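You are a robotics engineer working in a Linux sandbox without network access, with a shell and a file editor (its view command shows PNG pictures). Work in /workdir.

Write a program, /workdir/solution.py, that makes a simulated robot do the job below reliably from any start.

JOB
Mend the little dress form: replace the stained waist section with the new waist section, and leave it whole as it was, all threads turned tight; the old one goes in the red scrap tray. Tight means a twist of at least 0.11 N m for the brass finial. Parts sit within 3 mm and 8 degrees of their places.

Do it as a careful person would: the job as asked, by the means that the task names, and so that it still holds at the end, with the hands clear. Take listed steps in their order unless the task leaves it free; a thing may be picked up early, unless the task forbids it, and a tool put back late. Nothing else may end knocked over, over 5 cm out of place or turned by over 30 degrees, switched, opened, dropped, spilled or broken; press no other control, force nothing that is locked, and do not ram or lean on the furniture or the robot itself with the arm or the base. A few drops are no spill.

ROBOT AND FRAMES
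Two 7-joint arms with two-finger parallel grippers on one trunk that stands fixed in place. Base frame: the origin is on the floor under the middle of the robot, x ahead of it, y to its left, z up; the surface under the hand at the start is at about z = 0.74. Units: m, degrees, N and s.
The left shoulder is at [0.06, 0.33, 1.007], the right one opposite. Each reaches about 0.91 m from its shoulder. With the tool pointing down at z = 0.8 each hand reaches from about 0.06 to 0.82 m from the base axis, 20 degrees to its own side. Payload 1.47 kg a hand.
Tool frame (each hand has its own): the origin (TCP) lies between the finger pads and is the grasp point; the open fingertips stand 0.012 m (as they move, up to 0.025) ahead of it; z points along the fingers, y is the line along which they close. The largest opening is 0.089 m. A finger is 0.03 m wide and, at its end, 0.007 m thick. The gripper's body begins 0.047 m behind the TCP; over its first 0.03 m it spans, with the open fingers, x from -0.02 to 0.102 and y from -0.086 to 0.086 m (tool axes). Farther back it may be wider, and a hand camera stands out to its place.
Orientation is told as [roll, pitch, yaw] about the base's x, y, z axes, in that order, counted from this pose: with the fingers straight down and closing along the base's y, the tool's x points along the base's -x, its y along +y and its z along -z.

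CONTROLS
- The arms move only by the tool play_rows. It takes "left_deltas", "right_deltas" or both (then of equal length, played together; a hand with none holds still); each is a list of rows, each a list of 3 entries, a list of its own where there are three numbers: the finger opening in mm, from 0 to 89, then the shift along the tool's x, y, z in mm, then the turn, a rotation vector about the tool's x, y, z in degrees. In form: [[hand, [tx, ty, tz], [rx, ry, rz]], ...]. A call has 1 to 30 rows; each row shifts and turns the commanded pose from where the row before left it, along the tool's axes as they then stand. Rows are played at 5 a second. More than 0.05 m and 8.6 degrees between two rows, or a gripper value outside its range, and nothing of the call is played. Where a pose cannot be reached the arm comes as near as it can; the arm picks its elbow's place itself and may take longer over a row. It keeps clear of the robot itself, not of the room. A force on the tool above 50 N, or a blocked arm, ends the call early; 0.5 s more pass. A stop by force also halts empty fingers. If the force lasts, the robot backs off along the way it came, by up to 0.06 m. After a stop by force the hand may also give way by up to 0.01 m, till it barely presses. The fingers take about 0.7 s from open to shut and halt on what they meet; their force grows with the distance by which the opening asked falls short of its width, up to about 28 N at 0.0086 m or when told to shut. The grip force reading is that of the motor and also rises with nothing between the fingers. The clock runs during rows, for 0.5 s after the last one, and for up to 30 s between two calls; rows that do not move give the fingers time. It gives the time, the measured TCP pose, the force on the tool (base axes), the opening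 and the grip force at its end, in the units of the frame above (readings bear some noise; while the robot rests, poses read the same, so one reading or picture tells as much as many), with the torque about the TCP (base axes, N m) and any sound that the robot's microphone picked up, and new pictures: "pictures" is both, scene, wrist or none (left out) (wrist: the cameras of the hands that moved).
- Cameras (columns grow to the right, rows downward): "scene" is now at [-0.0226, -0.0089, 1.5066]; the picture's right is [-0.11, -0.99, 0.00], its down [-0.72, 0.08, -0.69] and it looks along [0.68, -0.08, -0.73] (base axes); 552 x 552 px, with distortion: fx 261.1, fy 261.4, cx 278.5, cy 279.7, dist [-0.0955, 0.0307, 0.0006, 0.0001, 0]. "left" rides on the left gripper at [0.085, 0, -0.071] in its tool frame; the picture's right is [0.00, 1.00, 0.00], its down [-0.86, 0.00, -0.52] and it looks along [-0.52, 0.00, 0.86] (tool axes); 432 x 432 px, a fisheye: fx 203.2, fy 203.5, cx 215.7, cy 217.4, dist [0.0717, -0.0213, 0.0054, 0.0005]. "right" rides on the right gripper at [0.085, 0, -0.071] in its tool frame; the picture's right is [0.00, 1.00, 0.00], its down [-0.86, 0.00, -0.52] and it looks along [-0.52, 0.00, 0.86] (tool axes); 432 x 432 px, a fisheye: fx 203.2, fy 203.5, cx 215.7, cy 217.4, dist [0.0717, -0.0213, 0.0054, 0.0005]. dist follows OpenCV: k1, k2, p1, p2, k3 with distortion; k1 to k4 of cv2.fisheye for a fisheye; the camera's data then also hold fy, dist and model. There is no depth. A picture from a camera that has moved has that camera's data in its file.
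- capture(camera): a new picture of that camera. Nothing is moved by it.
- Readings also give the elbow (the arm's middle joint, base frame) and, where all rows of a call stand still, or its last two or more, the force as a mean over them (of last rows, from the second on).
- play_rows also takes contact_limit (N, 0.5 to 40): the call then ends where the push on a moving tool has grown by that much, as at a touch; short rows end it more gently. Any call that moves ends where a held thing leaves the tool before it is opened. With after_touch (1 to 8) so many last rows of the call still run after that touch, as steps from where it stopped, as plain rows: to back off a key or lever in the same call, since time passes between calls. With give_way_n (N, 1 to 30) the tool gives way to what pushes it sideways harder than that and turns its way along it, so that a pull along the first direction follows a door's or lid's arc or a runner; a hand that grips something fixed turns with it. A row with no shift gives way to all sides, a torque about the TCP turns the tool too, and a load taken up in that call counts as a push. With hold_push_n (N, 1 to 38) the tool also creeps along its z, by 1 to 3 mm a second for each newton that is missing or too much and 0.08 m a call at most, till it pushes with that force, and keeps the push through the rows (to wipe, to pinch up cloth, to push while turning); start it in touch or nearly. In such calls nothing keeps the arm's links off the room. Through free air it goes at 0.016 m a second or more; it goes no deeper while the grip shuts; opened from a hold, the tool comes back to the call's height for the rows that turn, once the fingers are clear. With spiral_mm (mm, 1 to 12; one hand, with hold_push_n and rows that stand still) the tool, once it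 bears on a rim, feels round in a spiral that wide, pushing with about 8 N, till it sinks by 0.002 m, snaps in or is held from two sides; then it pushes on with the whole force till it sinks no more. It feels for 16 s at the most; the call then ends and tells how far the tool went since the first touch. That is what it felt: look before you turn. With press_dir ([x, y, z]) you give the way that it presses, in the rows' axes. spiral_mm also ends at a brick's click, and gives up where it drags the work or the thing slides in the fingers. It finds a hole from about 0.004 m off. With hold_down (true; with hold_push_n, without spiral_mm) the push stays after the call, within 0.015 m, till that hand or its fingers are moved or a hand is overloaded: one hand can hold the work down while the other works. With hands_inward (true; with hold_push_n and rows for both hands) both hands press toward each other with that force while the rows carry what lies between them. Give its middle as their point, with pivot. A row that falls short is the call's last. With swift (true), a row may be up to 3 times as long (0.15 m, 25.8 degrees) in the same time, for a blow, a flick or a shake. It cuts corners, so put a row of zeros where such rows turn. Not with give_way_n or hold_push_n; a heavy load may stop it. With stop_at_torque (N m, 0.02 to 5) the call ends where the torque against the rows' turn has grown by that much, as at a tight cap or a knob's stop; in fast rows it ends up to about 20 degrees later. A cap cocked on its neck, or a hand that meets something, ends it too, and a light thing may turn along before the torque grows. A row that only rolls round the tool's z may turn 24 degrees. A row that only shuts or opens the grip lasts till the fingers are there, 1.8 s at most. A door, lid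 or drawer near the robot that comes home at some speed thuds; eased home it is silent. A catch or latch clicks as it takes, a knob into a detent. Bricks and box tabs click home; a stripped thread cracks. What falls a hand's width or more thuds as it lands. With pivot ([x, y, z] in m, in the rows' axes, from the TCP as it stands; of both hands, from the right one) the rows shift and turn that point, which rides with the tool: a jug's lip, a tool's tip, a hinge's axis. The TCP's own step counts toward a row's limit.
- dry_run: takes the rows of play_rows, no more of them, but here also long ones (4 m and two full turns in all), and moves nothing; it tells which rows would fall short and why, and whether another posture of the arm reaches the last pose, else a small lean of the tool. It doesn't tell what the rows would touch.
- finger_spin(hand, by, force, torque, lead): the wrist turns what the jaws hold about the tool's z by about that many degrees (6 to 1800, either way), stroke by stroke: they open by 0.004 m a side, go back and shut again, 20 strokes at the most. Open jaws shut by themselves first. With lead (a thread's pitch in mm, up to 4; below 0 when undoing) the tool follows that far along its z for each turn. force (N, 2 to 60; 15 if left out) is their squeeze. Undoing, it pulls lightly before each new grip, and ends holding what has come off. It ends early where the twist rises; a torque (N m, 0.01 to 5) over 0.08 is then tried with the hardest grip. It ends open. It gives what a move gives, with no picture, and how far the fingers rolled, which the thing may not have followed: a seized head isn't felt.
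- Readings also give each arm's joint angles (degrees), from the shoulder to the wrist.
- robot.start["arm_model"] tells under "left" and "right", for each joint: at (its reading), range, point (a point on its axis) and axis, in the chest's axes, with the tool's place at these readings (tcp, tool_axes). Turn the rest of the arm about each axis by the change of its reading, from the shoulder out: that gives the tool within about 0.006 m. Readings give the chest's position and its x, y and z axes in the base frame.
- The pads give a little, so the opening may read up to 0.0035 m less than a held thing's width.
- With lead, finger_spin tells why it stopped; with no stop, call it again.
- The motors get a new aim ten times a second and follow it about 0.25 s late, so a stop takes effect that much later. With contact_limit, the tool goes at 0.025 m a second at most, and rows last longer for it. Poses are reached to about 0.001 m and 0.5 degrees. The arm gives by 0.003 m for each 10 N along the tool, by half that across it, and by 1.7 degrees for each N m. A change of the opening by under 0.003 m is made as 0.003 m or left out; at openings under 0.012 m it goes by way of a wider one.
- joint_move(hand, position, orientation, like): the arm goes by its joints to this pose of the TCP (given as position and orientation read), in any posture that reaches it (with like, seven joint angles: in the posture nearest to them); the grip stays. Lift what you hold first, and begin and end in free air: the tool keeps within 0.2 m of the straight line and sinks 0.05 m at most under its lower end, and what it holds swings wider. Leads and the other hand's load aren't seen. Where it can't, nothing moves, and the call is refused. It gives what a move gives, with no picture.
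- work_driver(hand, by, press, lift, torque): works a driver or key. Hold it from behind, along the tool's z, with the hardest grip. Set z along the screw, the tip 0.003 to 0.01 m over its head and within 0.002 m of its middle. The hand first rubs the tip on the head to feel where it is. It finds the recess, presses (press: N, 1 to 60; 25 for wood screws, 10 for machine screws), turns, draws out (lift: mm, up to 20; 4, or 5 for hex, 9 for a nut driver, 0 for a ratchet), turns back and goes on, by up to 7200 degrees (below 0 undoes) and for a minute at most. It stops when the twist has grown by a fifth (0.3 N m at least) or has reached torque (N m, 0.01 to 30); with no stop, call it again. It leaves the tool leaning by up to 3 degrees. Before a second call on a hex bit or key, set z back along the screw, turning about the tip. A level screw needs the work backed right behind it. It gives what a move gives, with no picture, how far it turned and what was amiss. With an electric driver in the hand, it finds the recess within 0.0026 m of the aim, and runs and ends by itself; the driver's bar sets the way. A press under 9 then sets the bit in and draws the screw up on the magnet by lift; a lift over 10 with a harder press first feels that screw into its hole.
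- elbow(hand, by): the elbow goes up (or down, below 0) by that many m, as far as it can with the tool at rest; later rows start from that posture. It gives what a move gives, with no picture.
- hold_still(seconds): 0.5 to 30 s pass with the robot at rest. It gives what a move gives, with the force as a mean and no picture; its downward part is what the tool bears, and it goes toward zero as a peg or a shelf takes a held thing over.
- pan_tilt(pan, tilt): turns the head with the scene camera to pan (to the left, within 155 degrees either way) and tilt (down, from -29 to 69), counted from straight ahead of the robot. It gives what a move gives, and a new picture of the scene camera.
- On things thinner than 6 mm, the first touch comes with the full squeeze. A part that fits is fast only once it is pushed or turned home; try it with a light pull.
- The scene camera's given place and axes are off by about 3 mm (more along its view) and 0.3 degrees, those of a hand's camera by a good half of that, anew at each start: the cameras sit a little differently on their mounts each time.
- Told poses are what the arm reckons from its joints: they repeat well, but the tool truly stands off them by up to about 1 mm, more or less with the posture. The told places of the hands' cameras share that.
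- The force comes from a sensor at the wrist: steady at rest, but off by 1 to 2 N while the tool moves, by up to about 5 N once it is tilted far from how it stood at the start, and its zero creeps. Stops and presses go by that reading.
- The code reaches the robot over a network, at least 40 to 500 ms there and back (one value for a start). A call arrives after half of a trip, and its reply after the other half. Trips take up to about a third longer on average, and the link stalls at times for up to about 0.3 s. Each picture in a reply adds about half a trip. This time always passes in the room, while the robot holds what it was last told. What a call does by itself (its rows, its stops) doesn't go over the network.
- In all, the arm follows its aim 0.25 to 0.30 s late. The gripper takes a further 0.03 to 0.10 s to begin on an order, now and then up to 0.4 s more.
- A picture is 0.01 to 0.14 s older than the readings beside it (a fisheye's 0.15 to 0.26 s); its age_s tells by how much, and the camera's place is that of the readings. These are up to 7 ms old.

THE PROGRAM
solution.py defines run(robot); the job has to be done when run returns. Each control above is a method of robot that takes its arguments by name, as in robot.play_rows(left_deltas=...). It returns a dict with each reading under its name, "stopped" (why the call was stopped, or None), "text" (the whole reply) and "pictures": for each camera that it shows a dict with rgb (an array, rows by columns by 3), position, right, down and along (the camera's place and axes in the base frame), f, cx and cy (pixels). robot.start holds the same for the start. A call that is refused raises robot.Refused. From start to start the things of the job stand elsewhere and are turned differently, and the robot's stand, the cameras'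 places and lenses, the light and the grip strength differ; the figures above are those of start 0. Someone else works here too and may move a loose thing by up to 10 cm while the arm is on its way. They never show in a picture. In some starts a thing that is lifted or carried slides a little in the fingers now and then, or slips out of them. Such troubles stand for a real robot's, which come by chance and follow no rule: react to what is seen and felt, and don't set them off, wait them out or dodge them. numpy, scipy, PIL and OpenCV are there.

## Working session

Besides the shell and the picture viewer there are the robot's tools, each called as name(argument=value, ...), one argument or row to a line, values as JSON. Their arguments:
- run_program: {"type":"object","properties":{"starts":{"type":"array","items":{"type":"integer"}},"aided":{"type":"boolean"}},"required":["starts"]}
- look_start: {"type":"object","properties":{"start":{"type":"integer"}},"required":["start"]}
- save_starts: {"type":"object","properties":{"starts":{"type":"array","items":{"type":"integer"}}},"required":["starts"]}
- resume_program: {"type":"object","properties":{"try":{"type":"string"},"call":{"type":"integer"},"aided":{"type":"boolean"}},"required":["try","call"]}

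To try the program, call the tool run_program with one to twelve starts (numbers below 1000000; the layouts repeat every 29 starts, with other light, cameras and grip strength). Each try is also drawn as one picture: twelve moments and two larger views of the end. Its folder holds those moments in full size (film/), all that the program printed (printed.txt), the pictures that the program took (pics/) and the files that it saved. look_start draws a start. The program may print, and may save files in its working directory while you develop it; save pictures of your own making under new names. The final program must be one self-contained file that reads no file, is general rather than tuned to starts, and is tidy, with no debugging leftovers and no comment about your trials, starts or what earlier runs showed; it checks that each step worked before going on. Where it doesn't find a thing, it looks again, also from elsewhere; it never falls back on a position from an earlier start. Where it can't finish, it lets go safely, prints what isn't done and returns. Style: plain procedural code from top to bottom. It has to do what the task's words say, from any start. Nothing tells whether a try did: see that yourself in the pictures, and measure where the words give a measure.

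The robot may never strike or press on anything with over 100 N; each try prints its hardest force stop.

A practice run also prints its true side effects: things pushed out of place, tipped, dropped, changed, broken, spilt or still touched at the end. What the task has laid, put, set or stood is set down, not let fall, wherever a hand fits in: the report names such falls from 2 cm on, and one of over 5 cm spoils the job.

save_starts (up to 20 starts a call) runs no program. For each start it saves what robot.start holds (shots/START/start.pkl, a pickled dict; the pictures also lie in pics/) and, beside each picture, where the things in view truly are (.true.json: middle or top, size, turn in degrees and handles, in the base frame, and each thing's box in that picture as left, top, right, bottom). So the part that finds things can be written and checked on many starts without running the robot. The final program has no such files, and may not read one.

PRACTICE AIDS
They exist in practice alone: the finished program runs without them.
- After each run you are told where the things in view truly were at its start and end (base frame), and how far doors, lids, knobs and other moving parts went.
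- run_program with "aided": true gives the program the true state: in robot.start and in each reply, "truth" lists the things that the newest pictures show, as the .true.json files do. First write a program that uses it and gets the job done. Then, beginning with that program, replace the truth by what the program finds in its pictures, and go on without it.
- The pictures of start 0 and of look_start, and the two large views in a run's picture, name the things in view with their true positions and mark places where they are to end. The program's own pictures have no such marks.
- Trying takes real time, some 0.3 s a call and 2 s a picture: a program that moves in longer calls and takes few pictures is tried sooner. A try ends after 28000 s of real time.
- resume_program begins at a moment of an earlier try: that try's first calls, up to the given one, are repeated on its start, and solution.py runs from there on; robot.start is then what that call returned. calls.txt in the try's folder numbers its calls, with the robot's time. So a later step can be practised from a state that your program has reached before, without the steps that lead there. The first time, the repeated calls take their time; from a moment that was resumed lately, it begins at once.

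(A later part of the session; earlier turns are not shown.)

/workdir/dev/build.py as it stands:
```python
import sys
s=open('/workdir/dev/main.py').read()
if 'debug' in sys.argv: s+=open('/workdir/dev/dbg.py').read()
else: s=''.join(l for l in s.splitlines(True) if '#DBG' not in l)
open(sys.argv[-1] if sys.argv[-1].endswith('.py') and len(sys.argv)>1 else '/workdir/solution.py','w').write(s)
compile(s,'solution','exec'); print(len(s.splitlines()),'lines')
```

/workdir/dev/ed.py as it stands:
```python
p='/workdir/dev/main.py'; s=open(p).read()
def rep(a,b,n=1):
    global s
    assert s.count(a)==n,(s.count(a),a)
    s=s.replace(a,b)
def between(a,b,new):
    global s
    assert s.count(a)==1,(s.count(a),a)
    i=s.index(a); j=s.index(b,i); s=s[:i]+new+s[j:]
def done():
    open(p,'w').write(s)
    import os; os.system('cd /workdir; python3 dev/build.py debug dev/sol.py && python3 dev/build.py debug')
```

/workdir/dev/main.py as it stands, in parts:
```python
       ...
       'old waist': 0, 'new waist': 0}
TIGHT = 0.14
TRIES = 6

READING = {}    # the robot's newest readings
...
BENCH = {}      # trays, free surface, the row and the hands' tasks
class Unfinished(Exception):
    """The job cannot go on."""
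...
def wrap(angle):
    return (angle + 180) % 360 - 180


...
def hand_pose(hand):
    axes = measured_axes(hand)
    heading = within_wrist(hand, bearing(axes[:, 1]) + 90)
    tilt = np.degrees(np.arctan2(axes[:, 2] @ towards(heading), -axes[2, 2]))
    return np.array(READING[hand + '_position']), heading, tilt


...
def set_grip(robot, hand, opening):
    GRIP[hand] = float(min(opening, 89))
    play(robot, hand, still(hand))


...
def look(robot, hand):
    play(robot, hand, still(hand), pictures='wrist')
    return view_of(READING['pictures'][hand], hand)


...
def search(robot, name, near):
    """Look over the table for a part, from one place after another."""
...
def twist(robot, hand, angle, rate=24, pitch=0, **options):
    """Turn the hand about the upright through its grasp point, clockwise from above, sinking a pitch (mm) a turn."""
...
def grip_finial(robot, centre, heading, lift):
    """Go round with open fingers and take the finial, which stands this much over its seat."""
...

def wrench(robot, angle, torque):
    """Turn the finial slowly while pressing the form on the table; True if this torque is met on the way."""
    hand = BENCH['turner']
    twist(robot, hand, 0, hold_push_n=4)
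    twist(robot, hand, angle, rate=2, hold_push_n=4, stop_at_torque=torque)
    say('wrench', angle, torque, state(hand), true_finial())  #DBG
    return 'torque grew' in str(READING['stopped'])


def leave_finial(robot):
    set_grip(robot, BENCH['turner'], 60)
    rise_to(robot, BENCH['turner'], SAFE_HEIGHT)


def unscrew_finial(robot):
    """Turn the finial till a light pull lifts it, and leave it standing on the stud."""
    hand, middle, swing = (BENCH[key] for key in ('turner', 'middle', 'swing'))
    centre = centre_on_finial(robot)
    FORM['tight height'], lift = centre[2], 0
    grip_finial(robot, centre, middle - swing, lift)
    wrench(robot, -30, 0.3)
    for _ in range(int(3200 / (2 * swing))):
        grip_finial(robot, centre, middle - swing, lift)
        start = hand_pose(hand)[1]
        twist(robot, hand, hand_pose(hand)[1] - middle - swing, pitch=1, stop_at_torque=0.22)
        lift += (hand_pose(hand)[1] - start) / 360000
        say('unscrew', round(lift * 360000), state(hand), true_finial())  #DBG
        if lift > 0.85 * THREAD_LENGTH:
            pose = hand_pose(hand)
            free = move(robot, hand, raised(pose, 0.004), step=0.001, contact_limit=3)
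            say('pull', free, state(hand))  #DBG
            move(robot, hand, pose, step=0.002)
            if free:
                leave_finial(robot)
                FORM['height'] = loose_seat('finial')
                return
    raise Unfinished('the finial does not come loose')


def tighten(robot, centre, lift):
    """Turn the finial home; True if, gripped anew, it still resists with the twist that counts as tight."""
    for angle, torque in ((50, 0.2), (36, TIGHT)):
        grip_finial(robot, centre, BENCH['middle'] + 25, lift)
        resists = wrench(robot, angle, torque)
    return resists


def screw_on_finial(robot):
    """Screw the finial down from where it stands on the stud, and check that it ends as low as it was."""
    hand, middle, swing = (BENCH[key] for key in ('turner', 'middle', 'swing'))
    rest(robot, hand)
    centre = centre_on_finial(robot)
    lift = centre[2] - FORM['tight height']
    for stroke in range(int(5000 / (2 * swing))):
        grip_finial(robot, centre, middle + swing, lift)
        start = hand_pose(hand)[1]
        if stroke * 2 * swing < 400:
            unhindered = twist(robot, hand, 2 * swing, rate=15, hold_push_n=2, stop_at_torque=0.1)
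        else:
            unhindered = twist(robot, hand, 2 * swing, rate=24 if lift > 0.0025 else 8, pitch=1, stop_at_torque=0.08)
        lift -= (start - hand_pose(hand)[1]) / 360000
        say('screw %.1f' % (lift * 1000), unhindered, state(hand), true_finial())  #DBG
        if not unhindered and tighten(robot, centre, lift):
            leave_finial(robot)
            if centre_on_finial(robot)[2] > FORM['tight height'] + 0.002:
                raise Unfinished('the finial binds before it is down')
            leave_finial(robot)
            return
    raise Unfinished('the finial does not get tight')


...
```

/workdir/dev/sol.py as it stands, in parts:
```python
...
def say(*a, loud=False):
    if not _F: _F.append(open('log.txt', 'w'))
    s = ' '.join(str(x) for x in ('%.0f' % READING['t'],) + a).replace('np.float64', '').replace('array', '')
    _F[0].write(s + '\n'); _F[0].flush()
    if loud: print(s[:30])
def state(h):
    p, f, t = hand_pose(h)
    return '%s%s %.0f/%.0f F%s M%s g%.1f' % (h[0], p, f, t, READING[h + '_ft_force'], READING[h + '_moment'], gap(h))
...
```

```bash
cd /workdir; for s in 28 22 18 26; do echo == $s; grep -E "wrench|TEXT|screw .* False" runs/024_start$s/log.txt | cut -c1-130; done; echo; grep -n -A16 -B6 RECOVER runs/024_start24/log.txt | cut -c1-220; cat dev/a1.py dev/a2.py | head -80
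```

```text
== 28
38 wrench -30 0.3 l[0.5759 0.0207 0.998 ] -120/0 F[-1.9, 1.2, 5.2] M[0.13, 0.11, -0.02] g28.1 | [0.576, 0.02, 0.986] -98.0 form [0
788    TEXT stopped in row 1 (left hand): the torque grew by the amount asked; the commanded pose is now the measured one []
788 screw 0.3 False l[0.5771 0.0204 0.9964] -147/-0 F[1.4, 0.1, 0.4] M[-0.03, 0.04, -0.07] g27.7 | [0.576, 0.02, 0.992] -64.0 form
804    TEXT stopped in row 21 (left hand): the torque grew by the amount asked; the commanded pose is now the measured one []
804 wrench 50 0.2 l[0.5762 0.0199 0.9968] -44/-0 F[1.5, -1.5, 1.1] M[0.07, 0.11, -0.15] g27.4 | [0.576, 0.02, 0.992] -64.0 form [0
812    TEXT stopped in row 3 (left hand): the torque grew by the amount asked; the commanded pose is now the measured one []
812 wrench 36 0.14 l[0.5762 0.0202 0.998 ] -9/0 F[0.6, -0.9, 0.6] M[-0.02, 0.03, -0.17] g27.0 | [0.576, 0.02, 0.992] -64.0 form [0
== 22
40 wrench -30 0.3 l[0.5861 0.0495 0.9983] -118/-0 F[-0.4, -0.7, 4.4] M[0.04, 0.07, -0.03] g27.6 | [0.587, 0.051, 0.986] -86.0 form
836    TEXT stopped in row 1 (left hand): the torque grew by the amount asked; the commanded pose is now the measured one []
836 screw 0.1 False l[0.5862 0.0511 0.9975] -147/-0 F[0.9, -0.4, 0.3] M[0.18, 0.18, -0.1] g27.6 | [0.586, 0.051, 0.992] -53.0 form
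853    TEXT stopped in row 14 (left hand): the torque grew by the amount asked; the commanded pose is now the measured one []
853 wrench 50 0.2 l[0.5875 0.0508 0.997 ] -28/0 F[0.7, -0.5, 1.1] M[0.03, 0.08, -0.11] g27.1 | [0.586, 0.051, 0.992] -53.0 form [0
862    TEXT stopped in row 2 (left hand): the torque grew by the amount asked; the commanded pose is now the measured one []
862 wrench 36 0.14 l[0.5861 0.0511 0.9983] -4/-0 F[0.6, -0.2, 1.3] M[0.07, 0.14, -0.08] g27.6 | [0.586, 0.051, 0.992] -53.0 form [
== 18
44 wrench -30 0.3 l[0.6198 0.1692 0.9981] -106/-0 F[0.0, 0.3, 3.6] M[0.01, 0.02, -0.01] g27.6 | [0.62, 0.17, 0.986] -129.0 form [0
848    TEXT stopped in row 4 (left hand): the torque grew by the amount asked; the commanded pose is now the measured one []
848 screw 0.1 False l[0.6207 0.1693 0.998 ] 85/0 F[0.2, -0.3, -0.1] M[0.04, -0.02, 0.06] g28.1 | [0.62, 0.17, 0.992] -96.0 form [0
864    TEXT stopped in row 16 (left hand): the torque grew by the amount asked; the commanded pose is now the measured one []
864 wrench 50 0.2 l[0.6207 0.1697 0.9964] -19/0 F[0.1, 0.5, 0.2] M[0.08, -0.01, -0.13] g27.1 | [0.62, 0.17, 0.992] -96.0 form [0.6
874    TEXT stopped in row 2 (left hand): the torque grew by the amount asked; the commanded pose is now the measured one []
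874 wrench 36 0.14 l[0.6207 0.1698 0.9982] 9/0 F[-0.1, -0.2, 0.0] M[0.06, -0.04, -0.09] g27.6 | [0.62, 0.17, 0.992] -96.0 form [0.
== 26
41 wrench -30 0.3 l[0.6044 0.0173 0.9978] -120/0 F[0.2, -0.2, 4.8] M[0.03, 0.07, -0.02] g28.1 | [0.604, 0.017, 0.986] -97.0 form [
841    TEXT stopped in row 2 (left hand): the torque grew by the amount asked; the commanded pose is now the measured one []
841 screw 0.4 False l[0.604  0.0158 0.9977] 88/-0 F[0.3, 0.2, -1.4] M[-0.08, 0.01, -0.05] g27.5 | [0.604, 0.016, 0.992] -63.0 form
852    TEXT stopped in row 11 (left hand): the torque grew by the amount asked; the commanded pose is now the measured one []
852 wrench 50 0.2 l[0.6041 0.0158 0.9974] -25/-0 F[-0.2, 1.2, -0.6] M[-0.12, 0.06, -0.1] g28.1 | [0.604, 0.016, 0.992] -63.0 form 
860    TEXT stopped in row 5 (left hand): the torque grew by the amount asked; the commanded pose is now the measured one []
860 wrench 36 0.14 l[0.6046 0.0156 0.9972] -10/0 F[0.2, 1.0, -1.0] M[0.03, -0.05, -0.18] g27.3 | [0.604, 0.016, 0.992] -63.0 form 

171-742 slide neck -0.1 r[0.5982 0.106  0.9756] 68/60 F[0.8, 0.2, 1.0] M[-0.01, 0.12, 0.06] g28.7
172-750 form [0.5989 0.1154 0.795 ] -112.6 q0.64 | err [-1.1 -0.6] true yaw -111.0 tilt 0
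173-750 on post neck {0.949: (0.82), 0.967: (0.26), 0.981: (0.02)}
174-750 ---- finial post
175-755 take finial right (([0.3682, 0.4441, 0.7666]), (90.0), 60) None
176-756 follow finial None q0.00 
177:756 RECOVER finial [0.3664 0.4447 0.8263]
178-771 search finial [('[0.4269 0.4325 0.7394] yaw -90 up 1.00', (0.6))]
179-777 inspect finial [0.4282 0.4329 0.7391] yaw -91 up 1.00 q0.92 -1 | err [-0.8 -2.1 -0.9] true yaw -64.0 tilt 0
180-788 take finial right (([0.4282, 0.4229, 0.7657]), (90.0), 60) None
181-789 follow finial [0.4302 0.4355 0.7388] yaw -91 up 1.00 q0.90 | err [ 1.2  0.5 -1.2] true yaw -64.0 tilt 0
182-791 take finial right (([0.4302, 0.4255, 0.7665]), (90.0), 60) None
183-792 follow finial [0.43   0.4352 0.7397] yaw -90 up 1.00 q0.93 | err [ 1.   0.2 -0.3] true yaw -64.0 tilt 0
184-797 follow finial [0.4307 0.4352 0.7404] yaw -88 up 1.00 q0.75 | err [1.7 0.2 0.4] true yaw -64.0 tilt 0
185-799 grip finial r[0.4303 0.425  0.7661] 90/60 F[0.2, 0.5, 0.4] M[-0.03, 0.11, 0.05] g27.5
186-806 form [0.5985 0.1154 0.795 ] -111.5 q0.70 | err [-1.5 -0.6] true yaw -111.0 tilt 0
187-806 held finial moved [-0.1  0.2  0. ] lean 7.5 q0.84 | err [ 0.3  0.5 -0.4] true yaw -87.0 tilt 1
188-809 held finial moved [ 0.2 -0.   0. ] lean 6.6 q0.89 | err [1.1 0.5 0.3] true yaw -86.0 tilt 1
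189-810 above finial | err [ 0.7 -0.5] true yaw -111.0 tilt 0 r[0.5972 0.1056 1.0114] 69/60 F[1.0, 0.0, -0.8] M[-0.02, 0.11, 0.07] g27.5
190-812 slide finial -0.4 r[0.5977 0.106  1.0006] 69/60 F[1.1, 0.3, 0.6] M[-0.06, 0.04, 0.03] g27.5
191-819 form [0.5991 0.1155 0.795 ] -112.4 q0.63 | err [-0.9 -0.5] true yaw -111.0 tilt 0
192-819 on post finial {0.975: (0.77), 0.981: (0.36)}
193-830 form [0.6001 0.115  0.795 ] -109.8 q0.60 | err [ 0.1 -1. ] true yaw -111.0 tilt 0
import time, pickle
import numpy as np, cv2
from scipy.spatial.transform import Rotation as Rot
np.set_printoptions(precision=4,suppress=True,linewidth=160)
NOW={}; AIM={}; GAP={}; TRUTH={}; LOG=[]; HELD={}
TILT=60.; SHORT=0.010; RISE=0.0265
BOTTOM={'stained waist':0.839,'new waist':0.839,'rib':0.861,'bust':0.883,'chest':0.905,'shoulder':0.927}
DEPTH={'stained waist':48,'new waist':48,'rib':53,'bust':58,'chest':57,'shoulder':47}
def full(n): return {'finial':'brass finial','neck':'neck block','form':'dress form foot','tray':'red scrap tray'}.get(n,n+' section')
def frame(phi,th):
    f,t=np.radians([phi,th])
    z=np.array([np.cos(f)*np.sin(t),np.sin(f)*np.sin(t),-np.cos(t)]); x=np.array([np.cos(f)*np.cos(t),np.sin(f)*np.cos(t),np.sin(t)])
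    return np.stack([x,np.cross(z,x),z],1)
def unit(a): return np.array([np.cos(np.radians(a)),np.sin(np.radians(a)),0.])
def wrap(a): return (a+180)%360-180
def pose(h): return np.array(NOW[h+'_position']),Rot.from_euler('xyz',NOW[h+'_orientation'],degrees=True).as_matrix()@np.diag([-1.,1,-1])
def say(*a):
    LOGF.write(' '.join(str(x) for x in ('%.1f'%NOW['t'],)+a)+'\n'); LOGF.flush()
def st(h): return '%s p%s o%s F%s M%s g%.1f/%.0f q%s'%(h[0],NOW[h+'_position'],NOW[h+'_orientation'],NOW[h+'_ft_force'],NOW[h+'_moment'],NOW[h+'_finger_gap']*1000,NOW[h+'_gripper_force'],np.round(NOW[h+'_joint angles']).astype(int).tolist())
def note(r,tag=''):
    NOW.update({k:v for k,v in r.items() if k not in('pictures','truth')})
    if r.get('truth'):
        tr=r['truth']; tr=tr['things'] if isinstance(tr,dict) else tr
        for t in tr:
            if 'top' in t and 'tray' in t['name'] and t['name'] not in TRUTH: t=dict(t,centre=t['top'],tilt=0)
            if 'centre' not in t or 'yaw' not in t or 'tilt' not in t: continue
            o=TRUTH.get(t['name'])
            if o and 'shirt' not in t['name'] and t['name'] not in HELD.values() and (np.linalg.norm(np.subtract(o['centre'],t['centre'])[:2 if 'tray' in t['name'] else 3])>0.003 or abs(wrap(o['yaw']-t['yaw']))>3 and t['name']!='brass finial' or abs(o['tilt']-t['tilt'])>3):
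                say('  MOVED',t['name'],o['centre'],o['yaw'],o['tilt'],'->',t['centre'],t['yaw'],t['tilt'])
            TRUTH[t['name']]=dict(t,when=r['t'])
    extra=[l for l in r['text'].split('\n') if not l.startswith(('left','right','chest','head','t:','picture','truth','stopped','scene','{'))]
    if (r.get('stopped') and 'as much as was asked' not in r['stopped']) or any('sound' in l or 'reach' in l or 'short' in l for l in extra): say('  TEXT',r.get('stopped'),[l[:200] for l in extra])
    LOG.append(dict(tag=tag,now={k:v for k,v in NOW.items() if k!='arm_model'},pics=r.get('pictures'),truth=dict(TRUTH),held=dict(HELD),aim=dict(AIM)))
    return r
def resync(h):
    p,R=pose(h); phi=np.degrees(np.arctan2(R[0,1],-R[1,1]))
    if h in AIM: phi=AIM[h][1]+wrap(phi-AIM[h][1])
    else: phi=(-180 if h=='left' else 180)+wrap(phi-180)
    AIM[h]=(p,phi,np.degrees(np.arctan2(R[:,2]@unit(phi),-R[2,2])),R)
def plan(h,path,gap,step,turn):
    P,f0,t0,R=AIM[h]; rows=[]
    for p,phi,th in path:
        p0=P; p=np.array(p,float)
        n=int(max(1,np.ceil(np.linalg.norm(p-p0)/step),np.ceil(np.hypot(phi-f0,th-t0)/turn)))
        for i in range(1,n+1):
            P1=p0+(p-p0)*i/n; R1=frame(f0+(phi-f0)*i/n,t0+(th-t0)*i/n)
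            rows.append([float(gap),(R.T@(P1-P)*1000).tolist(),Rot.from_matrix(R.T@R1).as_rotvec(degrees=True).tolist()])
            P,R=P1,R1
        f0,t0=phi,th
    return rows,(P,f0,t0,R)
def go(robot,h,*path,gap=None,step=0.035,turn=7.5,look=None,still=0,**kw):
    if gap is not None: GAP[h]=gap
    rows,end=plan(h,path,GAP[h],step,turn)
    rows+=[[float(GAP[h]),[0,0,0],[0,0,0]]]*(still or (1 if look else 0))
    for i in range(0,len(rows),30):
        last=i+30>=len(rows)
        r=robot.play_rows(**{h+'_deltas':rows[i:i+30]},pictures='wrist' if look and last else 'none',**kw)
        AIM[h]=end
        note(r,(look or '')+':'+h)
        if r['stopped']: break
    err=np.linalg.norm(pose(h)[0]-end[0])
    if r['stopped'] or err>0.003:
        if not r['stopped']: say('  SHORT',err,end[:3],st(h))
        resync(h)
    return not r['stopped'] and err<0.003
def shift(robot,h,d,**kw):
    p,f,t,_=AIM[h]; return go(robot,h,(p+np.array(d),f,t),**kw)
def fingers(robot,h,gap,look=None):
    GAP[h]=gap
    note(robot.play_rows(**{h+'_deltas':[[float(gap),[0,0,0],[0,0,0]]]},pictures='wrist' if look else 'none'),(look or '')+':'+h)
def roll(robot,h,deg,dz=0.,rate=24.,**kw):
    n=int(np.ceil(abs(deg)/rate)); p,f,t,R=AIM[h]; q0=NOW[h+'_joint angles'][6]
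    r=note(robot.play_rows(**{h+'_deltas':[[float(GAP[h]),[0,0,dz/n],[0,0,deg/n]]]*n},**kw),'roll:'+h)
    AIM[h]=(p-[0,0,dz/1000],f-deg,t,R@Rot.from_euler('z',deg,degrees=True).as_matrix())
    if r['stopped'] or 'hold_push_n' in kw:
        AIM[h]=(p,f-(NOW[h+'_joint angles'][6]-q0)*(1 if h=='right' else -1),t,R); resync(h)
    return f-AIM[h][1],r['stopped']
def room(h,sign):
    q=NOW[h+'_joint angles'][6]; s=sign if h=='right' else -sign
    return 165-q if s>0 else 165+q
```

```bash
cd /workdir; cat > dev/x1.py <<'E'

def go(robot):
    hand = BENCH['turner']
    centre = hand_pose(hand)[0].copy()
    def rel(tag):
        look(robot, hand)
        t, f = _TRUTH['brass finial'], _TRUTH['dress form foot']
        print(tag, 'fin-form %.0f' % wrap(t['yaw'] - f['yaw']), 'form', f['yaw'], 'hd %.1f' % hand_pose(hand)[1], 'Mz', READING[hand + '_moment'][2])
    rel('start')
    for thr in (0.08, 0.11, 0.13, 0.15, 0.17, 0.19, 0.21, 0.24):
        grip_finial(robot, centre, BENCH['middle'] + 25, 0)
        twist(robot, hand, 0, hold_push_n=8)
        m0 = READING[hand + '_moment'][2]
        twist(robot, hand, 24, rate=0.81, hold_push_n=8, stop_at_torque=thr)
        print('  ', str(READING['stopped'])[:18], 'dM %.2f' % (READING[hand + '_moment'][2] - m0), end=' ')
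        rel(thr)
E
python3 dev/res.py dev/x1.py 024_start28:812
```

```text
024_start28 t 811.9 call ['534', '811.9', 's', 'play_rows']
```

resume_program(
  try="024_start28",
  call=534,
  aided=true,
)

```text
start 28: the program ran to its end; ended at 885 s after 58 calls; force stops 0; side effects: form finial is still touched; picture: runs/025_start28/film.png
truly, at the start (base frame, m): dress form foot middle [0.576, 0.02, 0.86], turned -98.0 degrees; seat section middle [0.578, 0.02, 0.806], turned -98.0 degrees; hip section middle [0.578, 0.02, 0.828], turned -98.0 degrees; new waist section middle [0.602, 0.198, 0.755], turned -101.0 degrees; rib section middle [0.573, 0.021, 0.872], turned -98.0 degrees; bust section middle [0.571, 0.021, 0.894], turned -98.0 degrees; chest section middle [0.572, 0.021, 0.916], turned -98.0 degrees; shoulder section middle [0.576, 0.02, 0.938], turned -98.0 degrees; neck block middle [0.576, 0.02, 0.959], turned -98.0 degrees; brass finial middle [0.576, 0.02, 0.986], turned -98.0 degrees; stained waist section middle [0.576, 0.02, 0.85], turned -98.0 degrees; red scrap tray top [0.541, -0.151, 0.744], turned -87.0 degrees
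truly, at the end (base frame, m): dress form foot middle [0.576, 0.019, 0.86], turned -100.0 degrees; seat section middle [0.579, 0.018, 0.806], turned -100.0 degrees; hip section middle [0.579, 0.019, 0.828], turned -100.0 degrees; new waist section middle [0.576, 0.019, 0.85], turned -100.0 degrees; rib section middle [0.574, 0.02, 0.872], turned -99.0 degrees; bust section middle [0.571, 0.02, 0.894], turned -100.0 degrees; chest section middle [0.572, 0.02, 0.916], turned -100.0 degrees; shoulder section middle [0.577, 0.019, 0.938], turned -100.0 degrees; neck block middle [0.576, 0.019, 0.959], turned -98.0 degrees; brass finial middle [0.576, 0.019, 0.986], turned -86.0 degrees; stained waist section middle [0.539, -0.151, 0.755], turned -124.0 degrees; red scrap tray top [0.542, -0.15, 0.744], turned -87.0 degrees; red scrap tray middle [0.542, -0.15, 0.752], turned -87.0 degrees; green spares tray middle [0.602, 0.198, 0.746], turned -101.0 degrees
start fin-form 18 form -100.0 hd -8.8 Mz -0.1
   stopped in row 3 ( dM -0.10 0.08 fin-form 18 form -100.0 hd -6.7 Mz -0.08
   stopped in row 4 ( dM -0.12 0.11 fin-form 19 form -100.0 hd -7.4 Mz -0.1
   stopped in row 5 ( dM -0.12 0.13 fin-form 19 form -100.0 hd -7.3 Mz -0.1
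   stopped in row 3 ( dM -0.11 0.15 fin-form 20 form -100.0 hd -6.9 Mz -0.1
   stopped in row 4 ( dM -0.08 0.17 fin-form 19 form -100.0 hd -7.3 Mz -0.08
   stopped in row 4 ( dM -0.10 0.19 fin-form 19 form -100.0 hd -8.2 Mz -0.1
   stopped in row 8 ( dM -0.04 0.21 fin-form 16 form -100.0 hd -10.7 Mz -0.06
   stopped in row 11  dM 0.03 0.24 fin-form 14 form -100.0 hd -13.6 Mz 0.0
```

```bash
cd /workdir; cat > dev/x1.py <<'E'

def go(robot):
    hand = BENCH['turner']
    centre = hand_pose(hand)[0].copy()
    def rel(m0):
        look(robot, hand)
        t, f = _TRUTH['brass finial'], _TRUTH['dress form foot']
        return '%.0f/%.0f/%.0f:%.2f' % (hand_pose(hand)[1], wrap(t['yaw'] - f['yaw']), f['yaw'], READING[hand + '_moment'][2] - m0)
    set_grip(robot, hand, 42)
    m0 = READING[hand + '_moment'][2]
    grip_finial(robot, centre, BENCH['middle'], 0)
    twist(robot, hand, 0, hold_push_n=4)
    out = []
    for k in range(14):
        twist(robot, hand, -3, rate=1.1)
        out.append(rel(m0))
    print('undo', ' '.join(out))
    out = []
    for k in range(22):
        twist(robot, hand, 3, rate=1.1)
        out.append(rel(m0))
    print('do', ' '.join(out))
E
python3 dev/res.py dev/x1.py 024_start28:812
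```

```text
024_start28 t 811.9 call ['534', '811.9', 's', 'play_rows']
```

resume_program(
  try="024_start28",
  call=534,
  aided=true,
)

```text
start 28: the program ran to its end; ended at 894 s after 77 calls; force stops 0; side effects: form finial is still touched; picture: runs/026_start28/film.png
truly, at the start (base frame, m): dress form foot middle [0.576, 0.02, 0.86], turned -98.0 degrees; seat section middle [0.578, 0.02, 0.806], turned -98.0 degrees; hip section middle [0.578, 0.02, 0.828], turned -98.0 degrees; new waist section middle [0.602, 0.198, 0.755], turned -101.0 degrees; rib section middle [0.573, 0.021, 0.872], turned -98.0 degrees; bust section middle [0.571, 0.021, 0.894], turned -98.0 degrees; chest section middle [0.572, 0.021, 0.916], turned -98.0 degrees; shoulder section middle [0.576, 0.02, 0.938], turned -98.0 degrees; neck block middle [0.576, 0.02, 0.959], turned -98.0 degrees; brass finial middle [0.576, 0.02, 0.986], turned -98.0 degrees; stained waist section middle [0.576, 0.02, 0.85], turned -98.0 degrees; red scrap tray top [0.541, -0.151, 0.744], turned -87.0 degrees
truly, at the end (base frame, m): dress form foot middle [0.576, 0.019, 0.86], turned -100.0 degrees; seat section middle [0.578, 0.018, 0.806], turned -100.0 degrees; hip section middle [0.579, 0.018, 0.828], turned -100.0 degrees; new waist section middle [0.576, 0.019, 0.85], turned -101.0 degrees; rib section middle [0.574, 0.02, 0.872], turned -99.0 degrees; bust section middle [0.571, 0.02, 0.894], turned -100.0 degrees; chest section middle [0.572, 0.02, 0.916], turned -100.0 degrees; shoulder section middle [0.577, 0.019, 0.938], turned -100.0 degrees; neck block middle [0.576, 0.019, 0.959], turned -98.0 degrees; brass finial middle [0.576, 0.019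, 0.986], turned -91.0 degrees; stained waist section middle [0.539, -0.151, 0.755], turned -124.0 degrees; red scrap tray top [0.542, -0.15, 0.744], turned -87.0 degrees; red scrap tray middle [0.542, -0.15, 0.752], turned -87.0 degrees; green spares tray middle [0.602, 0.198, 0.746], turned -101.0 degrees
undo -28/21/-100:-0.08 -25/23/-100:-0.08 -22/26/-100:-0.07 -19/29/-100:-0.06 -16/32/-100:-0.05 -13/35/-100:-0.04 -10/38/-100:-0.04 -7/41/-100:-0.02 -4/44/-100:-0.04 -1/47/-100:-0.02 2/50/-100:-0.02 5/52/-100:-0.03 8/56/-100:-0.02 11/59/-100:-0.01
do 8/56/-100:0.04 5/53/-100:0.03 2/50/-100:0.03 -1/47/-100:0.04 -4/44/-100:0.02 -7/41/-100:0.05 -10/38/-100:0.06 -13/35/-100:0.07 -16/32/-100:0.07 -19/29/-100:0.08 -22/26/-100:0.08 -25/24/-100:0.09 -28/24/-100:0.07 -31/24/-100:0.07 -34/24/-100:0.08 -37/22/-100:0.11 -39/20/-100:0.09 -43/19/-100:0.12 -46/17/-100:0.11 -48/15/-100:0.12 -51/12/-100:0.17 -54/9/-100:0.18
```

```bash
cd /workdir; grep -E "screw .* False|wrench" runs/024_start13/log.txt | cut -c1-120; cat > dev/x1.py <<'E'

def go(robot):
    hand = BENCH['turner']
    centre = hand_pose(hand)[0].copy()
    def rel(m0):
        m = READING[hand + '_moment'][2] - m0
        look(robot, hand)
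        t, f = _TRUTH['brass finial'], _TRUTH['dress form foot']
        return '%.0f/%.0f/%.0f:%.2f,%.2f' % (hand_pose(hand)[1], wrap(t['yaw'] - f['yaw']), f['yaw'], m, READING[hand + '_moment'][2] - m0)
    set_grip(robot, hand, 42)
    m0 = READING[hand + '_moment'][2]
    grip_finial(robot, centre, BENCH['middle'] + 40, 0)
    twist(robot, hand, 0, hold_push_n=4)
    out = [rel(m0)]
    for k in range(16):
        twist(robot, hand, 6, rate=3.1, hold_push_n=4)
        out.append(rel(m0))
    print('do', ' '.join(out))
    set_grip(robot, hand, 42)
    print(rel(m0))
E
T=$(grep -E "screw .* False" runs/024_start13/log.txt | tail -1| cut -d' ' -f1); python3 dev/res.py dev/x1.py 024_start13:$T 024_start28:788
```

```text
39 wrench -30 0.3 l[0.4996 0.1541 0.9982] -112/-0 F[-2.4, 0.6, 5.2] M[0.03, 0.1, -0.03] g28.1 | [0.499, 0.154, 0.986] -8
863 screw 0.6 False l[0.4998 0.1563 0.9978] -141/0 F[-0.6, 0.6, 0.0] M[-0.02, -0.05, -0.11] g27.6 | [0.499, 0.156, 0.992
881 wrench 50 0.2 l[0.4993 0.1561 0.9962] -38/0 F[0.7, 1.7, 0.1] M[-0.02, -0.01, -0.17] g27.6 | [0.499, 0.156, 0.992] -5
891 wrench 36 0.14 l[0.4998 0.1561 0.9983] -1/-0 F[-0.8, 1.0, 0.0] M[-0.01, -0.07, -0.18] g27.2 | [0.499, 0.156, 0.992] 
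024_start13 t 862.7 call ['462', '862.7', 's', 'play_rows']
024_start28 t 788.2 call ['520', '788.2', 's', 'play_rows']
```

resume_program(
  try="024_start13",
  call=462,
  aided=true,
)

```text
start 13: the program ran to its end; ended at 910 s after 40 calls; force stops 0; side effects: none; picture: runs/027_start13/film.png
truly, at the start (base frame, m): dress form foot middle [0.499, 0.154, 0.86], turned -87.0 degrees; seat section middle [0.502, 0.154, 0.806], turned -87.0 degrees; hip section middle [0.502, 0.154, 0.828], turned -87.0 degrees; new waist section middle [0.538, 0.352, 0.755], turned -106.0 degrees; rib section middle [0.497, 0.153, 0.872], turned -87.0 degrees; bust section middle [0.495, 0.153, 0.894], turned -87.0 degrees; chest section middle [0.496, 0.153, 0.916], turned -87.0 degrees; shoulder section middle [0.5, 0.153, 0.938], turned -87.0 degrees; neck block middle [0.499, 0.153, 0.959], turned -87.0 degrees; brass finial middle [0.499, 0.154, 0.986], turned -87.0 degrees; stained waist section middle [0.5, 0.154, 0.85], turned -87.0 degrees; red scrap tray top [0.534, -0.012, 0.744], turned -89.0 degrees
truly, at the end (base frame, m): dress form foot middle [0.499, 0.156, 0.86], turned -85.0 degrees; seat section middle [0.502, 0.156, 0.806], turned -86.0 degrees; hip section middle [0.501, 0.156, 0.828], turned -86.0 degrees; new waist section middle [0.5, 0.156, 0.85], turned -85.0 degrees; rib section middle [0.496, 0.156, 0.872], turned -85.0 degrees; bust section middle [0.494, 0.156, 0.894], turned -85.0 degrees; chest section middle [0.496, 0.155, 0.916], turned -85.0 degrees; shoulder section middle [0.499, 0.156, 0.938], turned -85.0 degrees; neck block middle [0.499, 0.156, 0.959], turned -99.0 degrees; brass finial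 middle [0.499, 0.156, 0.986], turned -87.0 degrees; stained waist section middle [0.532, -0.013, 0.755], turned -14.0 degrees; red scrap tray top [0.534, -0.012, 0.744], turned -89.0 degrees; red scrap tray middle [0.534, -0.012, 0.752], turned -89.0 degrees; green spares tray middle [0.537, 0.352, 0.746], turned -106.0 degrees
do 18/27/-85:-0.02,-0.02 12/24/-85:0.10,0.07 6/18/-85:0.15,0.09 0/13/-85:0.18,0.19 -6/7/-85:0.28,0.19 -11/2/-85:0.31,0.23 -18/-1/-85:0.28,0.22 -24/-2/-85:0.21,0.17 -30/-2/-85:0.17,0.15 -36/-2/-85:0.11,0.08 -42/-2/-85:0.05,0.03 -48/-2/-85:0.14,0.11 -53/-2/-85:0.24,0.17 -60/-2/-85:0.21,0.17 -66/-2/-85:0.18,0.11 -72/-2/-85:0.12,0.10 -78/-2/-85:0.08,0.07
-78/-2/-85:0.00,0.01
```

resume_program(
  try="024_start28",
  call=520,
  aided=true,
)

```text
start 28: the program ran to its end; ended at 831 s after 41 calls; force stops 0; side effects: none; picture: runs/028_start28/film.png
truly, at the start (base frame, m): dress form foot middle [0.576, 0.02, 0.86], turned -98.0 degrees; seat section middle [0.578, 0.02, 0.806], turned -98.0 degrees; hip section middle [0.578, 0.02, 0.828], turned -98.0 degrees; new waist section middle [0.602, 0.198, 0.755], turned -101.0 degrees; rib section middle [0.573, 0.021, 0.872], turned -98.0 degrees; bust section middle [0.571, 0.021, 0.894], turned -98.0 degrees; chest section middle [0.572, 0.021, 0.916], turned -98.0 degrees; shoulder section middle [0.576, 0.02, 0.938], turned -98.0 degrees; neck block middle [0.576, 0.02, 0.959], turned -98.0 degrees; brass finial middle [0.576, 0.02, 0.986], turned -98.0 degrees; stained waist section middle [0.576, 0.02, 0.85], turned -98.0 degrees; red scrap tray top [0.541, -0.151, 0.744], turned -87.0 degrees
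truly, at the end (base frame, m): dress form foot middle [0.576, 0.021, 0.86], turned -103.0 degrees; seat section middle [0.578, 0.02, 0.806], turned -104.0 degrees; hip section middle [0.578, 0.02, 0.828], turned -104.0 degrees; new waist section middle [0.576, 0.02, 0.85], turned -104.0 degrees; rib section middle [0.573, 0.022, 0.872], turned -103.0 degrees; bust section middle [0.571, 0.022, 0.894], turned -103.0 degrees; chest section middle [0.572, 0.022, 0.916], turned -103.0 degrees; shoulder section middle [0.576, 0.02, 0.938], turned -103.0 degrees; neck block middle [0.576, 0.021, 0.959], turned -102.0 degrees; brass finial middle [0.576, 0.021, 0.986], turned -104.0 degrees; stained waist section middle [0.539, -0.151, 0.755], turned -124.0 degrees; red scrap tray top [0.542, -0.15, 0.744], turned -87.0 degrees; red scrap tray middle [0.542, -0.15, 0.752], turned -87.0 degrees; green spares tray middle [0.602, 0.198, 0.746], turned -101.0 degrees
do 9/37/-100:-0.02,0.00 3/32/-100:0.08,0.06 -3/26/-100:0.13,0.08 -8/20/-100:0.15,0.11 -15/14/-100:0.23,0.15 -20/9/-101:0.23,0.21 -27/4/-102:0.18,0.14 -32/0/-103:0.33,0.22 -39/0/-103:0.27,0.19 -44/0/-103:0.22,0.15 -50/0/-103:0.16,0.12 -57/0/-103:0.11,0.06 -63/0/-103:0.16,0.13 -68/-1/-103:0.27,0.22 -74/-1/-103:0.25,0.23 -80/-1/-103:0.24,0.18 -87/-1/-103:0.17,0.16
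-87/-1/-103:0.00,0.00
```

```bash
cd /workdir/dev; cat > e6.py <<'E'
from ed import *
between('def wrench(', 'def leave_finial(', '')
rep('''    wrench(robot, -30, 0.3)
''','''    twist(robot, hand, 0, hold_push_n=4)
    twist(robot, hand, -30, rate=2, hold_push_n=4, stop_at_torque=0.3)
''')
between('def tighten(', 'def screw_on_finial(', '''def tighten(robot, centre, lift):
    """Turn the finial home in small steps while pressing the form on the table; gives the twist that it bore."""
    hand, twists = BENCH['turner'], [0]
    set_grip(robot, hand, 42)
    idle = READING[hand + '_moment'][2]
    grip_finial(robot, centre, BENCH['middle'] + 40, lift)
    twist(robot, hand, 0, hold_push_n=4)
    while len(twists) < 14 and max(twists) < FIRM and sum(value > TIGHT for value in twists) < 3:
        twist(robot, hand, 6, rate=3, hold_push_n=4)
        twists.append(READING[hand + '_moment'][2] - idle)
    say('tighten', np.round(twists, 2), state(hand))  #DBG
    return max(twists)


''')
rep('''        if not unhindered and tighten(robot, centre, lift):
''','''        borne = 0 if unhindered else tighten(robot, centre, lift)
        if borne > TIGHT:
''')
rep('''            leave_finial(robot)
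            return
    raise Unfinished('the finial does not get tight')''','''            leave_finial(robot)
            return borne
    raise Unfinished('the finial does not get tight')''')
rep('''    """Screw the finial down from where it stands on the stud, and check that it ends as low as it was."""''',
'''    """Screw the finial down from where it stands on the stud till it is as low as it was; gives its twist."""''')
rep('''        screw_on_finial(robot)
        print('The dress form is mended.')''','''        print(f'The dress form is mended; its finial bore a twist of {screw_on_finial(robot):.2f} N m.')''')
rep('''TIGHT = 0.14
''','''TIGHT = 0.14    # N m, the least twist that is accepted for the finial
FIRM = 0.21     # N m, the twist that is aimed at
''')
done()
E
python3 e6.py; cd ..; sed -n '/^def twist/,/^def plan_strokes/p' dev/main.py; grep -E "screw .* False" runs/02[34]_start*/log.txt | cut -c1-100
```

```text
1314 lines
1314 lines
def twist(robot, hand, angle, rate=24, pitch=0, **options):
    """Turn the hand about the upright through its grasp point, clockwise from above, sinking a pitch (mm) a turn."""
    lean = np.radians(BENCH['lean'])
    down = np.array([-np.sin(lean), 0, np.cos(lean)])
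    count = int(abs(angle) / min(rate, 8 if lean else 24)) + 1 if angle else 8
    if 'hold_push_n' in options:
        options['press_dir'] = down.tolist()
    row = [GRIP[hand], (down * pitch * angle / 360 / count).tolist(), (down * angle / count).tolist()]
    return play(robot, hand, [row] * count, **options)


def plan_strokes(robot):
runs/023_start10/log.txt:826 screw 0.1 False l[0.5847 0.1357 0.9976] -137/-0 F[0.2, 0.3, 0.0] M[0.01
runs/023_start13/log.txt:889 screw 1.9 False l[0.5001 0.1547 0.9985] -3/0 F[-1.2, 2.3, -0.2] M[-0.01
runs/023_start14/log.txt:764 screw -0.2 False l[0.6019 0.1119 0.9976] -142/0 F[-0.6, 0.3, -0.2] M[0.
runs/023_start16/log.txt:730 screw -0.8 False l[0.6369 0.1089 0.9978] 93/-0 F[-0.7, -0.3, 0.1] M[0.1
runs/023_start17/log.txt:736 screw 1.0 False l[0.6616 0.1759 0.9977] -132/1 F[-2.5, -0.1, -0.9] M[-0
runs/023_start18/log.txt:863 screw 0.3 False l[0.619  0.1693 0.9982] 99/0 F[-0.5, -0.3, 0.0] M[0.02,
runs/023_start19/log.txt:799 screw -1.1 False l[0.6616 0.1475 0.998 ] 91/0 F[0.4, -0.6, -0.2] M[-0.0
runs/023_start3/log.txt:872 screw -0.6 False l[0.5007 0.088  0.998 ] 85/-0 F[0.5, -1.4, 0.2] M[0.06,
runs/023_start6/log.txt:820 screw 1.6 False l[0.6344 0.1751 0.9991] 85/0 F[0.2, 0.0, 0.1] M[0.02, 0.
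runs/023_start7/log.txt:727 screw 0.5 False l[0.6634 0.0894 0.9975] -141/0 F[-1.4, 1.0, -0.1] M[-0.0
runs/023_start8/log.txt:873 screw 0.5 False l[0.5136 0.0091 0.9981] -155/-0 F[1.8, -0.1, 0.2] M[-0.1
runs/023_start9/log.txt:900 screw -0.7 False l[0.6538 0.1734 0.9969] -135/0 F[-1.4, 0.1, -0.1] M[0.0
runs/024_start13/log.txt:863 screw 0.6 False l[0.4998 0.1563 0.9978] -141/0 F[-0.6, 0.6, 0.0] M[-0.0
runs/024_start18/log.txt:848 screw 0.1 False l[0.6207 0.1693 0.998 ] 85/0 F[0.2, -0.3, -0.1] M[0.04,
runs/024_start19/log.txt:799 screw -1.2 False l[0.6615 0.1473 0.9972] 95/-0 F[0.5, -0.1, -0.1] M[-0.
runs/024_start20/log.txt:780 screw 1.1 False l[0.6784 0.1201 0.9983] -138/0 F[1.9, -0.4, -0.5] M[0.0
runs/024_start21/log.txt:825 screw -1.4 False l[0.5139 0.0767 0.9968] -149/0 F[-0.2, 0.0, -0.6] M[0.
runs/024_start22/log.txt:836 screw 0.1 False l[0.5862 0.0511 0.9975] -147/-0 F[0.9, -0.4, 0.3] M[0.1
runs/024_start23/log.txt:804 screw 0.3 False r[ 0.4769 -0.0207  0.9975] 156/0 F[-0.2, -0.4, -0.2] M[
runs/024_start24/log.txt:972 screw 0.6 False l[0.6006 0.1152 0.9981] 96/-0 F[0.5, 0.9, 0.3] M[-0.06,
runs/024_start25/log.txt:750 screw 0.0 False r[ 0.6139 -0.0431  0.9974] -92/0 F[-0.7, 0.7, 0.3] M[0.
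runs/024_start26/log.txt:841 screw 0.4 False l[0.604  0.0158 0.9977] 88/-0 F[0.3, 0.2, -1.4] M[-0.08
runs/024_start27/log.txt:802 screw -0.2 False l[0.611  0.1063 0.9978] -142/-0 F[0.2, 1.7, 0.0] M[0.0
runs/024_start28/log.txt:788 screw 0.3 False l[0.5771 0.0204 0.9964] -147/-0 F[1.4, 0.1, 0.4] M[-0.0
```

```bash
cd /workdir; grep -h -E "SLIP|RECOVER" runs/0[12]*/log.txt | cut -c1-150; echo; grep -E " held " runs/02[034]*/log.txt | awk '{print}' | python3 -c "
import sys,re,numpy as np
for l in sys.stdin:
    m=re.search(r'moved \[(.*?)\] lean ([\d.]+) q([\d.]+)',l)
    if m:
        v=np.array(m.group(1).split(),float)
        if np.linalg.norm(v)>3.5 or float(m.group(3))<0.5: print(l.strip()[:190])
"
```

```text
688 RECOVER finial [0.3174 0.4438 0.8256]
679 RECOVER chest [0.5149 0.0696 1.0155]
722 RECOVER shoulder [0.5116 0.0685 1.0158]
742 RECOVER finial [0.5718 0.077  1.0159]
535 SLIP chest r[0.3729 0.1758 0.8138] 90/60 F[-0.2, 0.8, -0.8] M[0.04, -0.01, -0.03] g40.8
535 RECOVER chest [0.3729 0.1758 0.8138]
596 SLIP shoulder r[0.3698 0.2902 0.8069] 90/60 F[-0.4, 0.8, -0.7] M[0.03, -0.03, -0.05] g30.8
596 RECOVER shoulder [0.3698 0.2902 0.8069]
452 SLIP chest l[ 0.4162 -0.0151  0.8689] -89/60 F[-0.3, -0.9, -0.7] M[0.0, -0.03, 0.02] g40.3
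452 RECOVER chest [ 0.4162 -0.0151  0.8689]
189 SLIP neck r[0.3696 0.3764 0.783 ] 90/60 F[0.2, -0.7, 0.1] M[0.01, 0.02, 0.0] g12.7
189 RECOVER neck [0.3696 0.3764 0.783 ]
756 RECOVER finial [0.3664 0.4447 0.8263]

runs/020_start1/log.txt:736 held finial moved [ 0.5  1.  -3.4] lean 6.7 q0.92 | err [ 1.   1.1 -1.1] true yaw -51.0 tilt 0
runs/020_start11/log.txt:283 held finial moved [ 0.3 -1.5 -3.9] lean 5.8 q0.88 | err [-0.2 -3.1 -6. ] true yaw 1.0 tilt 0
runs/020_start11/log.txt:535 held new waist moved [ 0.7  1.1 -3.6] lean 1.6 q0.88 | err [ 0.1 -1.7 -3.8] true yaw -69.0 tilt 0
runs/020_start11/log.txt:574 held rib moved [-0.3 -0.  -5.5] lean 1.0 q0.79 | err [-0.7 -2.6 -5.2] true yaw -70.0 tilt 0
runs/020_start11/log.txt:605 held bust moved [ 0.5  0.  -4.9] lean 0.7 q0.83 | err [-0.1 -2.4 -5.5] true yaw -70.0 tilt 0
runs/020_start11/log.txt:653 held chest moved [-0.4 -0.2 -5. ] lean 0.6 q0.81 | err [-0.4 -2.9 -5.1] true yaw -71.0 tilt 0
runs/020_start11/log.txt:699 held shoulder moved [ 1.  -0.2 -4. ] lean 0.2 q0.73 | err [ 0.3 -2.5 -4. ] true yaw -70.0 tilt 1
runs/024_start13/log.txt:452 held new waist moved [-0.4  4.3  0. ] lean 4.3 q0.80 | err [-0.2 -0.3  4.2] true yaw -86.0 tilt 3
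runs/024_start23/log.txt:350 held old waist moved [ 1.2 -1.2 -5.3] lean 2.5 q0.71 | err [-1.8  2.8  0.3] true yaw -62.0 tilt 1
```

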